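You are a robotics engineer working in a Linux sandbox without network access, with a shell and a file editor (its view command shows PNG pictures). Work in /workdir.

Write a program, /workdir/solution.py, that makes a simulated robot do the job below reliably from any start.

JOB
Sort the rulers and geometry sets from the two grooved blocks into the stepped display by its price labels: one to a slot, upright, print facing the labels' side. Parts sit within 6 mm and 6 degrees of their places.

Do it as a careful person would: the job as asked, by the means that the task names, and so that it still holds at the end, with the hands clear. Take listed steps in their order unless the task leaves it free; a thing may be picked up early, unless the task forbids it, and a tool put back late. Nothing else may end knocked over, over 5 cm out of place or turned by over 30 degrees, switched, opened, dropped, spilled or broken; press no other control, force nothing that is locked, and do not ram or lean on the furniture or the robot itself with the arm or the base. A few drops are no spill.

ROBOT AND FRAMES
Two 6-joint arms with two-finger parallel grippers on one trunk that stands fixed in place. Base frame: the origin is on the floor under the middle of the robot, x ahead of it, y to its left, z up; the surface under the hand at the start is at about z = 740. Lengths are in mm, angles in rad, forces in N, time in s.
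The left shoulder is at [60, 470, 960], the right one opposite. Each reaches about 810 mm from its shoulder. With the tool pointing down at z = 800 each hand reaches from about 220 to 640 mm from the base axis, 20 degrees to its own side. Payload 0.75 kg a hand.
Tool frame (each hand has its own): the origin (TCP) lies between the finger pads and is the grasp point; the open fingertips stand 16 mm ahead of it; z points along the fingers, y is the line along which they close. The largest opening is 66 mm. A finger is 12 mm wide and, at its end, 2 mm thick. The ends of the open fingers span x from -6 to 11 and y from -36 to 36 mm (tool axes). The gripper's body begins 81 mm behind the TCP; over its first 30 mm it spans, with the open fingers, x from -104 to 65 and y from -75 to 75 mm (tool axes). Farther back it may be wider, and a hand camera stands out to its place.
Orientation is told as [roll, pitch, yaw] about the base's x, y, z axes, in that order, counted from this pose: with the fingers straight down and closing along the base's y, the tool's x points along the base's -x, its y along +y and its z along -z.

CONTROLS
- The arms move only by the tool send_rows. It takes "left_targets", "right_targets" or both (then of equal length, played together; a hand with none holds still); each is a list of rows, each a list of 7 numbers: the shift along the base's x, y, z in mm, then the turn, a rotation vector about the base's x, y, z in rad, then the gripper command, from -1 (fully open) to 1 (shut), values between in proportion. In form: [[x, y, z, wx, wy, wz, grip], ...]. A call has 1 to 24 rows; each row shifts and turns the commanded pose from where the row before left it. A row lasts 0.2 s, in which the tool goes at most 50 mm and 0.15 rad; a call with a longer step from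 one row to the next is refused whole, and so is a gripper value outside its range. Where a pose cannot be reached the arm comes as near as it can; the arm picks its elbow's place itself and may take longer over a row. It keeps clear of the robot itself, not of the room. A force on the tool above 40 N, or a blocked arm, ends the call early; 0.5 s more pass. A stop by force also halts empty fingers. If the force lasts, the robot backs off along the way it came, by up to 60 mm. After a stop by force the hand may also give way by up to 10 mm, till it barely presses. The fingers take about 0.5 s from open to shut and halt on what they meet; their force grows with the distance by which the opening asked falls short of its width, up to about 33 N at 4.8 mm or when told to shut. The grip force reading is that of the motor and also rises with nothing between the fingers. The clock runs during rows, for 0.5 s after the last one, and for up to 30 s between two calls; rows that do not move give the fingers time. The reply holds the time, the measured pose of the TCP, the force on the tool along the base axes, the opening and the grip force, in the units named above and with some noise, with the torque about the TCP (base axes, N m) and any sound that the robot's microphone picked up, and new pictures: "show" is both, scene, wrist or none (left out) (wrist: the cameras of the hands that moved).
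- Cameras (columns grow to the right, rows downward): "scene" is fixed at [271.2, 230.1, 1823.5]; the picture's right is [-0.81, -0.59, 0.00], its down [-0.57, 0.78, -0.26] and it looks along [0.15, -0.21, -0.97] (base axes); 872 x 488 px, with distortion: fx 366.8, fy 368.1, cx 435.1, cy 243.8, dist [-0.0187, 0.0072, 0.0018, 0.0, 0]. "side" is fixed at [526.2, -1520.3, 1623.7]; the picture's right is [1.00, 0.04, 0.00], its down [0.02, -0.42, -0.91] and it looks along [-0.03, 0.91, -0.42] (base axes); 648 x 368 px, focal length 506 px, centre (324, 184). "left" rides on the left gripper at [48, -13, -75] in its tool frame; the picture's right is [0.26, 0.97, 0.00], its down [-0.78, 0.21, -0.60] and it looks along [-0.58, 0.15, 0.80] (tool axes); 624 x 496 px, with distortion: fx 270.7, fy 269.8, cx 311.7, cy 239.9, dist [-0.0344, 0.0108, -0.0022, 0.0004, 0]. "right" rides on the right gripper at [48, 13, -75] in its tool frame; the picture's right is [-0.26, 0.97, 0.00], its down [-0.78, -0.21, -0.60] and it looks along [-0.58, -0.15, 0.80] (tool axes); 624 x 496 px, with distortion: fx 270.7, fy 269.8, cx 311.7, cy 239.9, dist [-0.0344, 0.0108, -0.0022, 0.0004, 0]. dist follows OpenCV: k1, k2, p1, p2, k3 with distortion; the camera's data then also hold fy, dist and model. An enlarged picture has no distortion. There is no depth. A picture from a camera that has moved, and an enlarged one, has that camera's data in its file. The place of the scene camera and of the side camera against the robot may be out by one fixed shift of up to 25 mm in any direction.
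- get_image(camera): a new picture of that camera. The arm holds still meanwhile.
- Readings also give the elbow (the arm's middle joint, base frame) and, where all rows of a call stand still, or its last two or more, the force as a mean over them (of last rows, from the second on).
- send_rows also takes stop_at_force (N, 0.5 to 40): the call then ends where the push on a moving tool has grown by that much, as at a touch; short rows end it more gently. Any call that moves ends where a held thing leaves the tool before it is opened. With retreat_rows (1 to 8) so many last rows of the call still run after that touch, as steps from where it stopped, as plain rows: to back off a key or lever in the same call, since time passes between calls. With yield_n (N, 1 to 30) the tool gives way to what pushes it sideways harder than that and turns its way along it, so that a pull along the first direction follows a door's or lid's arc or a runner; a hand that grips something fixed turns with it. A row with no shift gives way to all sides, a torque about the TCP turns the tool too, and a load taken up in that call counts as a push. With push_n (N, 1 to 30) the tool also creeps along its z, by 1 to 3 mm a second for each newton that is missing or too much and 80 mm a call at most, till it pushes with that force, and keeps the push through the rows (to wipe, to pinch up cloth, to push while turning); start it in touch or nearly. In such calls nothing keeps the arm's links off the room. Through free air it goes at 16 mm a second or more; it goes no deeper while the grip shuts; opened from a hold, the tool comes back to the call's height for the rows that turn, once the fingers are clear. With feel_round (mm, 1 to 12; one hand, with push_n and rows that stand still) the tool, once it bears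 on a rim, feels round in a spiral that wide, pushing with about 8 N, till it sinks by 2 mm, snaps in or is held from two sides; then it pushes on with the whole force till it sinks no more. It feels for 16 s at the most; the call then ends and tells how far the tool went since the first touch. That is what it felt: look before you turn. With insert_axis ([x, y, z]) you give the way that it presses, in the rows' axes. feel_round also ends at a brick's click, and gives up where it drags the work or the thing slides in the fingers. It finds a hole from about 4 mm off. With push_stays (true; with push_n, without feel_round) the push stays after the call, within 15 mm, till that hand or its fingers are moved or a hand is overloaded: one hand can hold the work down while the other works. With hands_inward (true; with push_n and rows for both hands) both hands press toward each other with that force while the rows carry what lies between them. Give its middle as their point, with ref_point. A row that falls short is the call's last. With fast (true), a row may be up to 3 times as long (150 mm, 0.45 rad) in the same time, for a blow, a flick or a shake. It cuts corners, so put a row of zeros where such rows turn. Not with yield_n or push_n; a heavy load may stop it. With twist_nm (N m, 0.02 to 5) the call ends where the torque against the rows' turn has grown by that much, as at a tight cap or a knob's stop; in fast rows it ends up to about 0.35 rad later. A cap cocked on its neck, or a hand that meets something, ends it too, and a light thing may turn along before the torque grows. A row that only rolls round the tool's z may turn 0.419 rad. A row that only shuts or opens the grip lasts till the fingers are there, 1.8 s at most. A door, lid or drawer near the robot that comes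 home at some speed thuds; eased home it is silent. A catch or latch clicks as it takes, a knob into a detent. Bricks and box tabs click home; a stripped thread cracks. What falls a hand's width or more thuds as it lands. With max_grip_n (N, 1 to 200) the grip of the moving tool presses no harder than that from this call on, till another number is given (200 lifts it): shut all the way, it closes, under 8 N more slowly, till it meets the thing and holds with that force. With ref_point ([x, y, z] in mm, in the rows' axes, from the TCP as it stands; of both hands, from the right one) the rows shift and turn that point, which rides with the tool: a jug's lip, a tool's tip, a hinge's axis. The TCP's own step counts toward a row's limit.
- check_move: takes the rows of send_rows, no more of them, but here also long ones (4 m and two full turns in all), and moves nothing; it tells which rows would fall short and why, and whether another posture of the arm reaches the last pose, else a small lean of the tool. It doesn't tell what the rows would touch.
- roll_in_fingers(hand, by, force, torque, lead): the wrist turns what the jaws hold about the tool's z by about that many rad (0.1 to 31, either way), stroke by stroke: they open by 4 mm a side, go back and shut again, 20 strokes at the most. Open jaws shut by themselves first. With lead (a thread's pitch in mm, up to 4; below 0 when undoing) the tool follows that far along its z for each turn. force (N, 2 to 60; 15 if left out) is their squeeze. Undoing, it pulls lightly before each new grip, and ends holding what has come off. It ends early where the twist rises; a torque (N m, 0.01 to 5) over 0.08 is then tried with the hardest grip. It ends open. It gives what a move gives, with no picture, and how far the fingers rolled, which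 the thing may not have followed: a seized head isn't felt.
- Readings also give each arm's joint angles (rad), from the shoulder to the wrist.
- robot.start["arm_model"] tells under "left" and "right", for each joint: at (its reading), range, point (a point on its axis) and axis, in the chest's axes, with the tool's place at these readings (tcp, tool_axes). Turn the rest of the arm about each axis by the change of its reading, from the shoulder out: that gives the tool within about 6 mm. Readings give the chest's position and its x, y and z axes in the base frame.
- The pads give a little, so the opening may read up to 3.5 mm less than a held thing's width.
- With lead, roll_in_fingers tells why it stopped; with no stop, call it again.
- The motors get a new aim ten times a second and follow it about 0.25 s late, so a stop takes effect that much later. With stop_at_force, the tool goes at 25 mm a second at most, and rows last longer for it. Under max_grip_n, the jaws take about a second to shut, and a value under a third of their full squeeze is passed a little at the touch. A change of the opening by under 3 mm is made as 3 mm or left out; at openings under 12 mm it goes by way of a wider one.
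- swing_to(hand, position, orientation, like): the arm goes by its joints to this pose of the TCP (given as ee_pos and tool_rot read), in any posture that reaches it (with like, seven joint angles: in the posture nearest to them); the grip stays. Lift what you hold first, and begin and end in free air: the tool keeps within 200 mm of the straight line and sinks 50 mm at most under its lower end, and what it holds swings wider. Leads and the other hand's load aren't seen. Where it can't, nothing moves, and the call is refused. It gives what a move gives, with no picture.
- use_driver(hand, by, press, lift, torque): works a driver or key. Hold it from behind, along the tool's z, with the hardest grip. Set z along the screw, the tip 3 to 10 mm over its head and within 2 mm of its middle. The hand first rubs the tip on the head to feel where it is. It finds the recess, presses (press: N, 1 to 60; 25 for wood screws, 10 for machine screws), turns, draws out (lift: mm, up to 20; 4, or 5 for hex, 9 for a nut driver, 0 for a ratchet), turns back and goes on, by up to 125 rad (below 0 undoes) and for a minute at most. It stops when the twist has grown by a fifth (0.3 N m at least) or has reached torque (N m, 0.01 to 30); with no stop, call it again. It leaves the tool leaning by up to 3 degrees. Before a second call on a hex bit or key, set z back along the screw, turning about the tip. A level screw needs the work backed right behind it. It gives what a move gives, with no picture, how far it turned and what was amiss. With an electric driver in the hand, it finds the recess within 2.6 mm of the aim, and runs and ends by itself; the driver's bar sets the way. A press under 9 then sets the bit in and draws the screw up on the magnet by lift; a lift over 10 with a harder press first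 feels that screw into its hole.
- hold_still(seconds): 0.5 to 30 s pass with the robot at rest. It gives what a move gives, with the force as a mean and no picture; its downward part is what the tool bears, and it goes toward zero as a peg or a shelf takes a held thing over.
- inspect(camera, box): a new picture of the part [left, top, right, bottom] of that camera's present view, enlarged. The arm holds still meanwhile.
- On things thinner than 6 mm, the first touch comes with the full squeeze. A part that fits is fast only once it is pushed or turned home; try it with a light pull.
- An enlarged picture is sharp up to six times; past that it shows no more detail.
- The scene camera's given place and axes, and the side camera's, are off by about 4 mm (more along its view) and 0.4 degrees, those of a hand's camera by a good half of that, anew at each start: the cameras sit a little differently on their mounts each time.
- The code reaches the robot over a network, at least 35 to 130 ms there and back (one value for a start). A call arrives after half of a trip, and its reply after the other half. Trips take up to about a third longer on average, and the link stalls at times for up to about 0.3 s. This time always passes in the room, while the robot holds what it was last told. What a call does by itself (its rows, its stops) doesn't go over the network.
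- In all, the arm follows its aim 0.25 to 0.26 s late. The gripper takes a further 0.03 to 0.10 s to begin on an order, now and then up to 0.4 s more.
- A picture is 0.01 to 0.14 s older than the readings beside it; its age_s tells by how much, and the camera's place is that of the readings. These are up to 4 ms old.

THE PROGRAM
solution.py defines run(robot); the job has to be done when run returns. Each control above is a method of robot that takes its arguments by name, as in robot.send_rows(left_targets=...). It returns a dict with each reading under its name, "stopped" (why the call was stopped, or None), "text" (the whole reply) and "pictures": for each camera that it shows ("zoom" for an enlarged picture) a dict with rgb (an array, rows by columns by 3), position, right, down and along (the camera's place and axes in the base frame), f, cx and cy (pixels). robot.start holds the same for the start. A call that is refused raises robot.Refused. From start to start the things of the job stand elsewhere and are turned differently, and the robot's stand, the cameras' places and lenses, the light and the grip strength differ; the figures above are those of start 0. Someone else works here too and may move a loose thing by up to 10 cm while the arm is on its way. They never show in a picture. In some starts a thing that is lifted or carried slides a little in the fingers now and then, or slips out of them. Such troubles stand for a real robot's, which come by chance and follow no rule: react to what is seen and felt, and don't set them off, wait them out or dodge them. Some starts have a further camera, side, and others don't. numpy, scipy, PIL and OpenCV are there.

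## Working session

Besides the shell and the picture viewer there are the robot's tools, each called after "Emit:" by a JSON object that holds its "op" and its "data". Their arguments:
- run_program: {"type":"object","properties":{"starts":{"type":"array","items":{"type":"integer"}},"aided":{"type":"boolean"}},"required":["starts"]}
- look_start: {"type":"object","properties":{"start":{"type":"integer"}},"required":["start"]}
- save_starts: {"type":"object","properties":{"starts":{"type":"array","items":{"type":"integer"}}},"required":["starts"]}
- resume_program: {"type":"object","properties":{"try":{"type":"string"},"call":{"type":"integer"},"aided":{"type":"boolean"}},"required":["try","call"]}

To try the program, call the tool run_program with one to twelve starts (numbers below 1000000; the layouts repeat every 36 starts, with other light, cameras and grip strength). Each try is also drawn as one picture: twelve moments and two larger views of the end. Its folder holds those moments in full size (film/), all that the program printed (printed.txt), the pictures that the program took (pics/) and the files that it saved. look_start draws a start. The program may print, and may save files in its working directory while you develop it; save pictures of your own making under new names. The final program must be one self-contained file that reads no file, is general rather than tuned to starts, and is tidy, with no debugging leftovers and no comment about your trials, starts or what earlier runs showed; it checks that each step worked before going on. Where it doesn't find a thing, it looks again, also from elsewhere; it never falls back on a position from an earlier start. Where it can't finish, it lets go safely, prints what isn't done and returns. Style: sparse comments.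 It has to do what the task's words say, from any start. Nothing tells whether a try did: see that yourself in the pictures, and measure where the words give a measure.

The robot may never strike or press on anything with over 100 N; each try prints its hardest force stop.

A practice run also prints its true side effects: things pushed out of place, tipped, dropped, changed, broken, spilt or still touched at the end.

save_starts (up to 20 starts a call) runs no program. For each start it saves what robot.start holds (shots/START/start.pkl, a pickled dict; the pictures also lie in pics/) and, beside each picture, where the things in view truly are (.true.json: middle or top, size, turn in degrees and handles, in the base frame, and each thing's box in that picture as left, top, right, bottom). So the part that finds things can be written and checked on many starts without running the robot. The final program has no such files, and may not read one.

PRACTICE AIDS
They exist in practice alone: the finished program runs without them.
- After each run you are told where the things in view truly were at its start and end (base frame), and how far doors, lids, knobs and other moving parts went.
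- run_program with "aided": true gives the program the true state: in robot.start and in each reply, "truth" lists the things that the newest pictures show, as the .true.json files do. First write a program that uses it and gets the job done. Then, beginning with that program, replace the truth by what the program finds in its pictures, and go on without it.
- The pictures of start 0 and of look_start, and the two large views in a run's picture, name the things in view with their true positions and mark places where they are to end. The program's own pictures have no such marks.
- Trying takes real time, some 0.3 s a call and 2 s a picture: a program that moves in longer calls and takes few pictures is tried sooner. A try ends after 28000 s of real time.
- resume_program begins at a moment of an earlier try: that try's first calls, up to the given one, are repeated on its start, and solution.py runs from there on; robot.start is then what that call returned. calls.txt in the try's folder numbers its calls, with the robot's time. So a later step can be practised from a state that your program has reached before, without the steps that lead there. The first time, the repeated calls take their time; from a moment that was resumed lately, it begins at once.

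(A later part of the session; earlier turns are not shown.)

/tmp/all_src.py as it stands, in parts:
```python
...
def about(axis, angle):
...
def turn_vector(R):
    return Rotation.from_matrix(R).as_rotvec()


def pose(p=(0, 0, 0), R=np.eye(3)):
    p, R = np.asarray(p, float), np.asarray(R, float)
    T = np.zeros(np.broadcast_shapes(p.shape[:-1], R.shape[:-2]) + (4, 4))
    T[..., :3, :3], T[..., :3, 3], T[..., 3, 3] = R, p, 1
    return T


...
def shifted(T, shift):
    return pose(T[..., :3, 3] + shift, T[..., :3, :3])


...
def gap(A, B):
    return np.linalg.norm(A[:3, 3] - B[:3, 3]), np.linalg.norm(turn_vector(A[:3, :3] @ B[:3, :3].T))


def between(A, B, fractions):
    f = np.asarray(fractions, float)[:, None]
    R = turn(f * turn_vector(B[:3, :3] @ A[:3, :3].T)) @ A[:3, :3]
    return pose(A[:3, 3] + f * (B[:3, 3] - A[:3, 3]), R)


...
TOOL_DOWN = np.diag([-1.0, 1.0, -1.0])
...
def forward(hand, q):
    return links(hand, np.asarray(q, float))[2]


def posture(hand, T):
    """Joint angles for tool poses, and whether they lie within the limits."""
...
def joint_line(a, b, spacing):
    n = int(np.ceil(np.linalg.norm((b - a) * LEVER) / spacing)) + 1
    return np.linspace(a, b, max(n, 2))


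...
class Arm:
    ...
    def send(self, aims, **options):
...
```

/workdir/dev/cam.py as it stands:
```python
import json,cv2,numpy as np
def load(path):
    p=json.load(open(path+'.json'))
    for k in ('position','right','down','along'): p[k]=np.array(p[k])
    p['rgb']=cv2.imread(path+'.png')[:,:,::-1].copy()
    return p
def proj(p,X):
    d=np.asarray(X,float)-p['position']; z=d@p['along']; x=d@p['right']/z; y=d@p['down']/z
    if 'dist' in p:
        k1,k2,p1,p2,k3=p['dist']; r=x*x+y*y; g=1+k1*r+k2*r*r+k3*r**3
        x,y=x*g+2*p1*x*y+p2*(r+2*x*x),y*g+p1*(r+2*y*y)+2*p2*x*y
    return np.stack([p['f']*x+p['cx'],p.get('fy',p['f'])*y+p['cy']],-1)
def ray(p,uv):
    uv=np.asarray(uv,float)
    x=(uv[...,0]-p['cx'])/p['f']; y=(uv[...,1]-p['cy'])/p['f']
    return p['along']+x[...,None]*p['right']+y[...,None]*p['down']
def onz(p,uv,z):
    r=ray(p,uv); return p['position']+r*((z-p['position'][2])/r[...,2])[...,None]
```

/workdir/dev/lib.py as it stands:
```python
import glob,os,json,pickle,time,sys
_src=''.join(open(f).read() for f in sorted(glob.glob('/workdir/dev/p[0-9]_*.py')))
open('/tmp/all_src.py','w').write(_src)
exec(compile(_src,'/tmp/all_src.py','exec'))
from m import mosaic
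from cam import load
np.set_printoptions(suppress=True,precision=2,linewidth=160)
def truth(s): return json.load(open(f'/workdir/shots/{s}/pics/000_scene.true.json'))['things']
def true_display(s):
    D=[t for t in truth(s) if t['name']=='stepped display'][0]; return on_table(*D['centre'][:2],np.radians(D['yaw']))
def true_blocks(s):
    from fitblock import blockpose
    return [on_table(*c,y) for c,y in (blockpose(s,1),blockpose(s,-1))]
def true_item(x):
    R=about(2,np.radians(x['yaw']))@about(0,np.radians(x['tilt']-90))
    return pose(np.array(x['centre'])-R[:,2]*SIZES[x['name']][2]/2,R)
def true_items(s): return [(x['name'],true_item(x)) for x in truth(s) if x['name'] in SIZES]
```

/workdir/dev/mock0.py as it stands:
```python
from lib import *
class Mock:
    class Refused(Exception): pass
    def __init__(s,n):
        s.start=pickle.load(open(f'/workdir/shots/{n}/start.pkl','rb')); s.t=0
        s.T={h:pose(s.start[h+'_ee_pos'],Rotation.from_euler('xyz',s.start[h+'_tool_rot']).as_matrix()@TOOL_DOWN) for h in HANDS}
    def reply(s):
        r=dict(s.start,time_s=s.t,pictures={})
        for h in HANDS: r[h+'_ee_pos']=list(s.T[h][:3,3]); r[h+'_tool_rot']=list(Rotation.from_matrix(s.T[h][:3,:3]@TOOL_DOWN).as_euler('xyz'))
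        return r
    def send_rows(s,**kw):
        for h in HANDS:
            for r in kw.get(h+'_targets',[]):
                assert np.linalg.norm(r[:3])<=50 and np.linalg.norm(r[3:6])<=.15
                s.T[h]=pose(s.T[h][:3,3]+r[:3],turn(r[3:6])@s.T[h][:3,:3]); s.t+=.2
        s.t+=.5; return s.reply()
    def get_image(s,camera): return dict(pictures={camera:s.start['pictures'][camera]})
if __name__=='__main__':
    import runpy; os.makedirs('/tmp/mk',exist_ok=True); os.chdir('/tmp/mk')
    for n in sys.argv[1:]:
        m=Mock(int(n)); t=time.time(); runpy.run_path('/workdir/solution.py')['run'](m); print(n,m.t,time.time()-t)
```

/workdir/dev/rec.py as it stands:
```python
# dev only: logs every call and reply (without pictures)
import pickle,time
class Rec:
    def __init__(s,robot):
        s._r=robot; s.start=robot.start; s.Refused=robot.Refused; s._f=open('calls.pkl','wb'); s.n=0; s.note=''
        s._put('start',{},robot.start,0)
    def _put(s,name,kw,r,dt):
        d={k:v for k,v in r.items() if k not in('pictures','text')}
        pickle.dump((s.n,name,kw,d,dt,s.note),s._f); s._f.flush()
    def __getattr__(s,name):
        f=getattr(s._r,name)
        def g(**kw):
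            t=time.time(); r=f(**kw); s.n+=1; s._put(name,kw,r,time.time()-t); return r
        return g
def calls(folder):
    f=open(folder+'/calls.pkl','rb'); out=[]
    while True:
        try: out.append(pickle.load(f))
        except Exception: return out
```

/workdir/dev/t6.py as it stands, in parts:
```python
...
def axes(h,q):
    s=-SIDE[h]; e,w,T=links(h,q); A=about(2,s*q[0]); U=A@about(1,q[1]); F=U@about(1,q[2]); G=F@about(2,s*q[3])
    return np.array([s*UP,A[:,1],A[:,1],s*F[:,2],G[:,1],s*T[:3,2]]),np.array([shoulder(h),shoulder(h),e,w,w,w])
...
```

```bash
cd /workdir; sed -i 's|tau=(np.cross(ax,(T\[:3,3\]-pt)/1000)@r\[h+._force.\])+ax@r\[h+._wrist_torque.\]|tau=np.r_[(np.cross(ax,(pt[5]-pt)/1000)@r[h+"_force"])[:3],(ax@r[h+"_wrist_torque"])[3:]]|; s/np.round(r\[.tau.\]\*10))/np.round(r["tau"]*[10,10,10,100,100,100]))/' dev/t10.py; python dev/t10.py
```

```text
11 du [0. 0. 0. 0. 0. 0.] dq [0. 0. 0. 0. 0. 0.] q-u [ -6.   9. -21.  10.  37.  -7.] tau [  0. -17.  17. -10. -38.  -4.]
12 du [0. 0. 0. 0. 0. 0.] dq [0. 0. 0. 0. 0. 0.] q-u [ -6.   9. -21.  10.  37.  -7.] tau [  4. -16.  18.  -9. -39.  -2.]
13 du [ -7.1  -5.2  -2.5  -2.8 -12.9 -15.4] dq [-1.  0. -4. -6. -4. -4.] q-u [ -0.  15. -22.   6.  46.   4.] tau [  5. -13.  12.  16.  40.  13.]
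14 du [ -0.2   8.8   0.1  -2.9 -12.3  -2.3] dq [-4.  4.  0.  0. -8. -8.] q-u [ -4.  10. -22.   9.  50.  -1.] tau [  2. -21.   9.  -4.  39.   0.]
15 du [ -2.3 -11.1   1.3   1.2   3.   -2.2] dq [-2.  0.  0.  2. -6. -9.] q-u [ -4.  21. -23.  10.  41.  -8.] tau [  1.  -3. -13.  -9.  37.  -3.]
16 du [ -3.4  -3.3  -2.7 -13.3  -3.  -13.5] dq [ -3.   0.   0.  -3.  -3. -12.] q-u [ -3.  24. -21.  21.  41.  -7.] tau [ 1. -1.  4. 14.  5. 11.]
17 du [ -8.  -12.7  -5.3   5.4  -2.7   4. ] dq [-7.  0. -2. -4. -2.  3.] q-u [ -2.  37. -17.  11.  41.  -8.] tau [  2.  15.  16. -11.   5.  -3.]
18 du [ 5.7  1.4  2.8 -5.7  6.4  0.3] dq [ 0.  0.  0. -2.  0.  0.] q-u [ -8.  35. -20.  15.  35.  -8.] tau [-3. 22.  4.  4.  9. -3.]
19 du [  0.2 -17.3  -7.7  -5.6   0.6   8.5] dq [ 0. -9. -3. -3.  2.  0.] q-u [ -8.  44. -16.  17.  36. -16.] tau [ -1.  41.  25.   3. -32.  -0.]
20 du [-6.2 -5.9 -2.7 18.  -1.8 -4.5] dq [-4. -3. -5. 14.  3.  5.] q-u [ -6.  47. -18.  13.  41.  -7.] tau [  6.  37.  19.  -8. -32.  -0.]
21 du [ 790.1  154.8 -332.6 -981.2  534.5 1386.4] dq [ 788.  106. -330. -969.  505. 1365.] q-u [ -8.  -2. -15.  26.  12. -28.] tau [ -7. -20.  17.  11. -37.  -2.]
97 du [0. 0. 0. 0. 0. 0.] dq [0. 0. 0. 0. 0. 0.] q-u [ -7. -23.  14.  24. -12. -26.] tau [ -0. -24. -18.  12.  38.  10.]
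98 du [0. 0. 0. 0. 0. 0.] dq [0. 0. 0. 0. 0. 0.] q-u [ -7. -23.  14.  24. -12. -26.] tau [ -0. -24. -15.  13.  34.  10.]
99 du [  0.1 -11.6  -7.8   2.9  20.9  -8.6] dq [  0.   0.   0.  11.  14. -19.] q-u [ -7. -11.  21.  32. -19. -36.] tau [  0.   4.   9.  -7. -31.  -2.]
100 du [  4.8  14.3 -12.   -2.1   3.2   2.1] dq [  3.   0.  -2. -11.   1.  12.] q-u [ -9. -26.  31.  23. -21. -26.] tau [ -8. -16.  22.  11. -32.   8.]
101 du [  4.7  21.4 -13.2  13.   -6.4  -6.9] dq [  2.  19. -16.  11.   0.  -9.] q-u [-12. -28.  29.  21. -14. -28.] tau [ -3. -18.  21. -10.  -6.  -7.]
102 du [  1.1  -9.3  -8.5   6.6  -0.8 -11.3] dq [  2.   2. -12.  16.   0. -15.] q-u [-11. -17.  25.  31. -14. -32.] tau [ -8.  -6.  24.  -8. -25.  -7.]
103 du [  4.2   1.2   0.5  -3.3 -13.5   1.1] dq [ 7.  0.  0. -7. -8.  3.] q-u [ -8. -18.  25.  27.  -8. -30.] tau [ -3. -19.  13.  11.  37.   8.]
104 du [  0.4 -13.9  -7.4   2.   -4.   -2.2] dq [ 0.  0. -7.  3. -6. -3.] q-u [ -8.  -4.  25.  28. -10. -31.] tau [ 4.  4. 20. -7. 27. -5.]
105 du [ 2.4  4.   9.5 13.9 -3.2  5.7] dq [ 1.  0.  0. 10. -3.  5.] q-u [-10.  -8.  16.  24. -10. -32.] tau [ -1.   1.  -2. -12.  34. -12.]
106 du [ -1.2  -2.9 -10.5  13.9   0.5   0.2] dq [  0.   0.  -3.  23.   0. -11.] q-u [ -9.  -5.  23.  33. -11. -43.] tau [ -5.   5.  16.   4. -15.   2.]
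107 du [   44.2   323.3  -412.9  -189.    310.8 -2252.3] dq [   49.   330.  -452.  -178.   354. -2248.] q-u [ -4.   1. -16.  44.  33. -38.] tau [ -6. -30.  14.  15. -20.   8.]
0 kp -75.7 corr -0.40 resid mrad 5.8 tau pct -0.76 0.64
1 kp -133.5 corr -0.93 resid mrad 4.2 tau pct -2.41 4.05
2 kp -189.8 corr -0.64 resid mrad 5.8 tau pct -1.94 2.39
3 kp -7.2 corr -0.30 resid mrad 18.0 tau pct -0.15 0.17
4 kp -42.9 corr -0.50 resid mrad 7.4 tau pct -0.40 0.39
5 kp -2.6 corr -0.18 resid mrad 31.1 tau pct -0.11 0.12
```

```bash
cd /workdir; cat > solution.py <<'EOF'
import sys; sys.path.insert(0,'/workdir/dev')
from lib import *
from rec import Rec
from t6 import axes
def line(a,T):
    d,r=gap(a.aim,T); n=int(max(d/35,r/.1))+1
    return a.send(between(a.aim,T,np.arange(1,n+1)/n))
def run(robot):
    robot=Rec(robot); L,R=Arm(robot,'left'),Arm(robot,'right'); f=open('log.txt','w'); np.set_printoptions(precision=1)
    for a in (L,R):
        line(a,shifted(a.aim,[0,0,1110-a.aim[2,3]]))
    line(L,pose([120,250,1080],about(2,-.9)@TOOL_DOWN))
    a=R; h='right'
    def rec(tag,r):
        ax,pt=axes(h,a.q); tau=np.r_[(np.cross(ax,(pt[5]-pt)/1000)@a.force)[:3],(ax@r[h+"_wrist_torque"])[3:]]
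        j=np.array(r[h+'_joint angles'])[[0,1,3,4,5,6]]
        print(tag,a.reading[:3,3]-a.aim[:3,3],(turn_vector(a.reading[:3,:3]@a.aim[:3,:3].T)*1e3).round(),((j-posture(h,a.aim)[0])*1e3).round(),np.round(tau*[10,10,10,100,100,100]),file=f,flush=True)
    for k,q in enumerate(([.55,.6,.9,1.1,1.0,.3],)):
        q=np.array(q)
        qa=posture(a.hand,a.aim)[0]
        rec('go',a.send(forward(a.hand,joint_line(qa,q,35)[1:])))
        for i in range(8): rec('tiny',a.send([shifted(a.aim,[0,0,.02*(-1)**i])]))
        for i in range(3): rec('tiny x5',a.send([shifted(a.aim,[0,0,.02*(-1)**j]) for j in range(5)]))
        for i in range(8): rec('z-2',a.send([shifted(a.aim,[0,0,-2])]))
        for i in range(6): rec('x+1',a.send([shifted(a.aim,[1,0,0])]))
        for i in range(6): rec('y+1',a.send([shifted(a.aim,[0,1,0])]))
        for i in range(6): rec('rz+4',a.send([pose(a.aim[:3,3],about(2,.004)@a.aim[:3,:3])]))
        for i in range(6): rec('ry+4',a.send([pose(a.aim[:3,3],about(1,.004)@a.aim[:3,:3])]))
        T=a.aim
        for i in range(5):
            a.send([shifted(T,[0,0,30])]); rec('updown',a.send([shifted(T,[0,0,z]) for z in (20,10,5,0)]))
EOF
python dev/mock0.py 10
```

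```text
10 50.70000000000008 0.08907270431518555
```

Emit:
{"op": "run_program", "data": {"starts": [10], "aided": true}}

```text
start 10: the program ran to its end; ended at 54 s after 57 calls; force stops 0; side effects: none; picture: runs/012_start10/film.png
truly, at the start (base frame, mm): stepped display middle [493.0, 64.0, 788.0], turned -97.0 degrees; long ruler middle [515.0, -265.0, 867.0], turned -111.0 degrees; short ruler middle [462.0, -252.0, 842.0], turned -111.0 degrees; long ruler middle [424.0, -355.0, 867.0], turned -111.0 degrees; short ruler middle [327.0, -312.0, 842.0], turned 69.0 degrees; violet ruler middle [360.0, -228.0, 848.0], turned -111.0 degrees; geometry set middle [476.0, -353.0, 855.0], turned -111.0 degrees; long ruler middle [462.0, 369.0, 867.0], turned -88.0 degrees; short ruler middle [409.0, 337.0, 842.0], turned -88.0 degrees; violet ruler middle [458.0, 449.0, 848.0], turned -88.0 degrees; geometry set middle [400.0, -260.0, 855.0], turned 69.0 degrees; long ruler middle [408.0, 442.0, 867.0], turned 92.0 degrees; short ruler middle [302.0, 433.0, 842.0], turned -88.0 degrees; violet ruler middle [306.0, 338.0, 848.0], turned 92.0 degrees; geometry set middle [354.0, 355.0, 855.0], turned -88.0 degrees; grooved block middle [375.0, 386.0, 762.0], turned -88.0 degrees
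truly, at the end (base frame, mm): stepped display middle [493.0, 64.0, 788.0], turned -97.0 degrees; long ruler middle [515.0, -265.0, 867.0], turned -111.0 degrees; short ruler middle [462.0, -252.0, 842.0], turned -111.0 degrees; long ruler middle [424.0, -355.0, 867.0], turned -111.0 degrees; short ruler middle [327.0, -312.0, 842.0], turned 69.0 degrees; violet ruler middle [360.0, -228.0, 848.0], turned -111.0 degrees; geometry set middle [476.0, -353.0, 855.0], turned -111.0 degrees; long ruler middle [462.0, 369.0, 867.0], turned -88.0 degrees; short ruler middle [409.0, 337.0, 842.0], turned -88.0 degrees; violet ruler middle [458.0, 449.0, 848.0], turned -88.0 degrees; geometry set middle [400.0, -260.0, 855.0], turned 69.0 degrees; long ruler middle [408.0, 442.0, 867.0], turned 92.0 degrees; short ruler middle [302.0, 433.0, 842.0], turned -88.0 degrees; violet ruler middle [306.0, 338.0, 848.0], turned 92.0 degrees; geometry set middle [354.0, 355.0, 855.0], turned -88.0 degrees; shelf plan middle [776.0, 173.0, 879.0], turned -101.0 degrees
```

```bash
cd /workdir; cat runs/012_start10/log.txt
```

```text
go [-1.6 -1.6 -2.2] [-0. 12. -1.] [-2. -8. 22.  8.  0. -5.] [ -4. -29.   8.  -9.  36.  -3.]
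tiny [-0.8 -1.7 -1.6] [ 3. 11. -3.] [-2. -8. 22. 12. -2. -5.] [ -4. -26.  10.  -0.  36.  -1.]
tiny [-0.7 -1.7 -1.5] [ 5. 11. -5.] [-2. -8. 20. 12. -2. -5.] [ -5. -26.   9.   2.  36.   2.]
tiny [-0.5 -1.7 -1.4] [ 5. 11. -5.] [-4. -7. 20. 12. -3. -5.] [  2. -21.  10.   3.  32.  -0.]
tiny [-0.4 -1.7 -1.3] [ 5. 11. -5.] [-4. -7. 20. 12. -3. -5.] [  3. -23.   8.   2.  31.  -2.]
tiny [-0.3 -1.7 -1.3] [ 5. 11. -5.] [-4. -7. 18. 12. -3. -5.] [ -2. -15.  11.   2.  31.  -2.]
tiny [-0.3 -1.7 -1.2] [ 5. 10. -5.] [-4. -7. 18. 12. -3. -5.] [ -2. -23.   7.   5.  31.   1.]
tiny [-0.2 -1.7 -1.2] [ 5. 10. -5.] [-4. -7. 18. 12. -3. -5.] [ -1. -25.   5.  -0.  26.  -2.]
tiny [-0.1 -1.7 -1.2] [ 5. 10. -5.] [-4. -7. 18. 12. -3. -5.] [  2. -21.   5.  -1.  26.   1.]
tiny x5 [ 0.1 -1.8 -1.2] [ 5. 10. -6.] [-4. -5. 16. 12. -3. -5.] [  0. -22.   2.   3.  24.   1.]
tiny x5 [ 0.5 -1.9 -1.2] [ 5. 10. -6.] [-4. -5. 16. 12. -3. -5.] [ -2. -21.   1.   1.  22.  -1.]
tiny x5 [ 0.7 -1.9 -1.3] [ 5. 10. -6.] [-4. -5. 16. 12. -3. -5.] [  1. -19.   2.  -2.  21.  -2.]
z-2 [ 1.  -1.7  0.8] [ 7.  8. -7.] [-4. -4.  7.  8. -4.  0.] [ -1. -13. -12. -11.  36.  -4.]
z-2 [ 1.3 -1.7 -1.2] [ 4.  8. -8.] [-4. -4. 12.  9. -4. -1.] [ -7. -14. -18. -15.  40.  -4.]
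z-2 [ 1.4 -1.7  0.2] [ 5.  8. -8.] [-4. -3.  6.  7. -3.  2.] [ -7. -23. -14. -11.  37.  -4.]
z-2 [ 1.5 -1.7 -1. ] [ 3.  8. -9.] [-4. -1.  7.  6. -3.  1.] [ -1. -12. -18. -19.  36.  -7.]
z-2 [ 1.5 -1.6 -1.5] [ 4. 10. -9.] [-4. -0.  8.  6. -3.  2.] [ -1. -10. -18. -13.  36.  -4.]
z-2 [ 1.6 -1.3 -1.2] [ 4. 10. -9.] [-4. -0.  6.  6. -2.  3.] [ -9.  -8. -17. -17.  39.  -8.]
z-2 [ 1.6 -1.2 -1.7] [ 4. 10. -9.] [-4.  0.  8.  7. -2.  0.] [ -1.  -9. -17. -14.  39.  -5.]
z-2 [ 1.5 -1.2 -1.8] [ 4. 10. -9.] [-4.  0.  6.  8. -4.  1.] [ -4.  -9. -17. -12.  37.  -4.]
x+1 [ 0.7 -1.2 -2. ] [ 4. 10. -9.] [-3. -4. 15. 10. -8. -2.] [ -5. -13.   4. -10.  28.  -4.]
x+1 [-0.3 -1.2 -2. ] [ 4. 10. -9.] [ -2.  -8.  22.  11. -10.  -5.] [ -4. -19.  -5. -15.  14.  -7.]
x+1 [-0.8 -1.  -1.2] [  5.   8. -10.] [ -1. -10.  24.  13. -12.  -7.] [ -2. -25.  16.   0. -25.  -0.]
x+1 [-0.9 -0.2 -0.5] [ 9. 11. -9.] [  0.  -9.  22.  14. -12.  -3.] [  3. -22.  18.  13. -36.   8.]
x+1 [-0.8  0.1 -0.5] [ 9. 11. -7.] [  1.  -6.  19.  15. -11.  -3.] [  7. -25.  16.  15. -32.   8.]
x+1 [-0.6  0.6 -0.7] [ 9. 11. -7.] [  1.  -5.  16.  12. -10.  -2.] [ 11. -20.  19.  13. -34.   6.]
y+1 [-0.4 -0.4 -0.6] [ 9. 11. -7.] [-1. -8. 19. 14. -9. -5.] [  2. -26.  13.  14. -32.   5.]
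y+1 [-0.3 -1.4 -0.6] [ 7. 11. -9.] [-2. -9. 23. 16. -9. -6.] [  3. -18.  15.  13. -10.   7.]
y+1 [ 0.4 -2.5 -0.8] [ 7. 13. -9.] [-4. -9. 25. 15. -8. -6.] [ -2. -29.  13.  11.  -5.   7.]
y+1 [ 0.9 -2.9 -0.9] [  7.  11. -11.] [ -5. -11.  24.  14.  -7.  -5.] [  0. -24.  15.   8.   4.   4.]
y+1 [ 0.9 -3.4 -0.2] [  7.  11. -11.] [ -6. -12.  23.  14.  -7.  -5.] [ -1. -24.  15.  13.  -2.   8.]
y+1 [ 1.2 -3.  -0.4] [ 7.  9. -9.] [-6. -9. 21. 13. -6. -6.] [ -4. -23.   2.  11.   9.   6.]
rz+4 [ 1.2 -2.9 -0.5] [  7.   9. -13.] [ -5. -12.  26.  13. -12.  -6.] [ -4. -13.   7.   8.   8.   5.]
rz+4 [ 1.6 -2.2 -0.6] [  5.   8. -15.] [ -4.  -8.  17.   8. -12.  -3.] [  4. -21.   6.   9. -32.   4.]
rz+4 [ 1.6 -2.2 -0.7] [  5.   8. -19.] [ -3. -12.  23.   8. -17.  -3.] [  3. -15.   5.   9. -28.   4.]
rz+4 [ 0.3 -1.6 -0.1] [  8.   4. -13.] [ -2. -13.  29.  14. -17. -13.] [  0. -21.   2.   4. -35.   1.]
rz+4 [-0.1 -1.7 -0.5] [  6.   6. -14.] [ -2. -16.  34.  12. -19. -11.] [  4. -18.  11.  11. -32.   2.]
rz+4 [-1.2 -1.3 -0.8] [  4.  12. -10.] [ -1. -14.  26.   9. -11.  -1.] [  3. -21.  11.  -6.  -6.  -1.]
ry+4 [-0.8 -0.8 -1.9] [  4.   8. -10.] [ -0. -11.  28.  11. -13.  -9.] [ -3. -28.  11. -10.   5.  -1.]
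ry+4 [-0.5 -0.5 -1.1] [  5.   8. -10.] [ -0. -11.  24.  12. -13.  -5.] [  5. -21.  16.  -3. -34.  -5.]
ry+4 [-0.4 -0.5 -0.9] [  5.   4. -10.] [  0. -11.  26.  12. -15. -10.] [  4. -25.  12.  -2. -32.  -4.]
ry+4 [-0.7 -0.5 -0.8] [  5.   2. -10.] [  0. -12.  28.  12. -15. -13.] [  9. -20.  12. -18. -38. -10.]
ry+4 [-0.6 -0.5 -0.7] [  7.  -2. -10.] [  1. -14.  30.  14. -17. -18.] [  7. -29.   7. -21. -33. -13.]
ry+4 [-0.9 -0.5 -0.8] [ 6.  7. -9.] [  1. -13.  29.  14. -12. -10.] [  6. -24.  14. -15. -33. -10.]
updown [  2.6   1.6 -17.4] [-10.  27.  -6.] [ 1. 18. 15.  8. -7. -5.] [ -2.  24. -12. -15.  35.  -3.]
updown [  2.6   1.5 -20.2] [-12.  29.  -6.] [  1.  18.  26.   9.  -9. -12.] [  0.  27. -10. -14.  39.  -5.]
updown [  2.9   1.6 -14.3] [-6. 22. -6.] [ 1. 18. 10.  6. -7. -5.] [ -0.  16. -12. -14.  40.  -6.]
updown [  3.4   1.7 -16.7] [-10.  25.  -8.] [-1. 20. 12.  6. -7. -3.] [ -2.  28.  -8. -13.  37.  -3.]
updown [  2.9   1.6 -15.7] [-8. 23. -4.] [-1. 20. 10.  6. -5. -5.] [ -0.  20. -11. -14.  34.  -4.]
```

```bash
cd /workdir
python - <<'EOF'
import json
for n in ('022_right','023_zoom','008_scene','009_zoom'): print(json.load(open(f'/workdir/runs/005_start0/pics/{n}.json')))
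EOF
grep -n "inspect" runs/005_start0/solution.py runs/005_start0/calls.txt | head -5
```

```text
{'position': [372.1, -155.9, 1115.5], 'right': [-0.5006, 0.8597, 0.1014], 'down': [0.5315, 0.2129, 0.8198], 'along': [0.6832, 0.4644, -0.5635], 'f': 270.7, 'cx': 311.7, 'cy': 239.9, 'fy': 269.8, 'dist': [-0.0344, 0.0108, -0.0022, 0.0004, 0], 'model': 'radial', 'age_s': 0.042}
{'position': [372.3, -155.7, 1115.5], 'right': [-0.5008, 0.8596, 0.1013], 'down': [0.5315, 0.2131, 0.8198], 'along': [0.6831, 0.4645, -0.5636], 'f': 531.1, 'cx': 311.7, 'cy': 400.1, 'age_s': 0.022}
{'position': [271.2, 230.1, 1823.5], 'right': [-0.805, -0.5932, 0.0], 'down': [-0.5735, 0.7782, -0.256], 'along': [0.1519, -0.2061, -0.9667], 'f': 366.8, 'cx': 435.1, 'cy': 243.8, 'fy': 368.1, 'dist': [-0.0187, 0.0072, 0.0018, 0.0, 0], 'model': 'radial', 'age_s': 0.075}
{'position': [271.2, 230.1, 1823.5], 'right': [-0.805, -0.5932, 0.0], 'down': [-0.5735, 0.7782, -0.256], 'along': [0.1519, -0.2061, -0.9667], 'f': 1324.4, 'cx': 597.5, 'cy': 328.1, 'age_s': 0.108}
runs/005_start0/solution.py:55:        robot.inspect(camera='scene',box=[int(x) for x in b])
runs/005_start0/solution.py:73:        robot.inspect(camera=a.h,box=[156,40,468,288])
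runs/005_start0/calls.txt:8:8 9.3 s inspect
runs/005_start0/calls.txt:9:9 9.4 s inspect
runs/005_start0/calls.txt:10:10 9.5 s inspect
```

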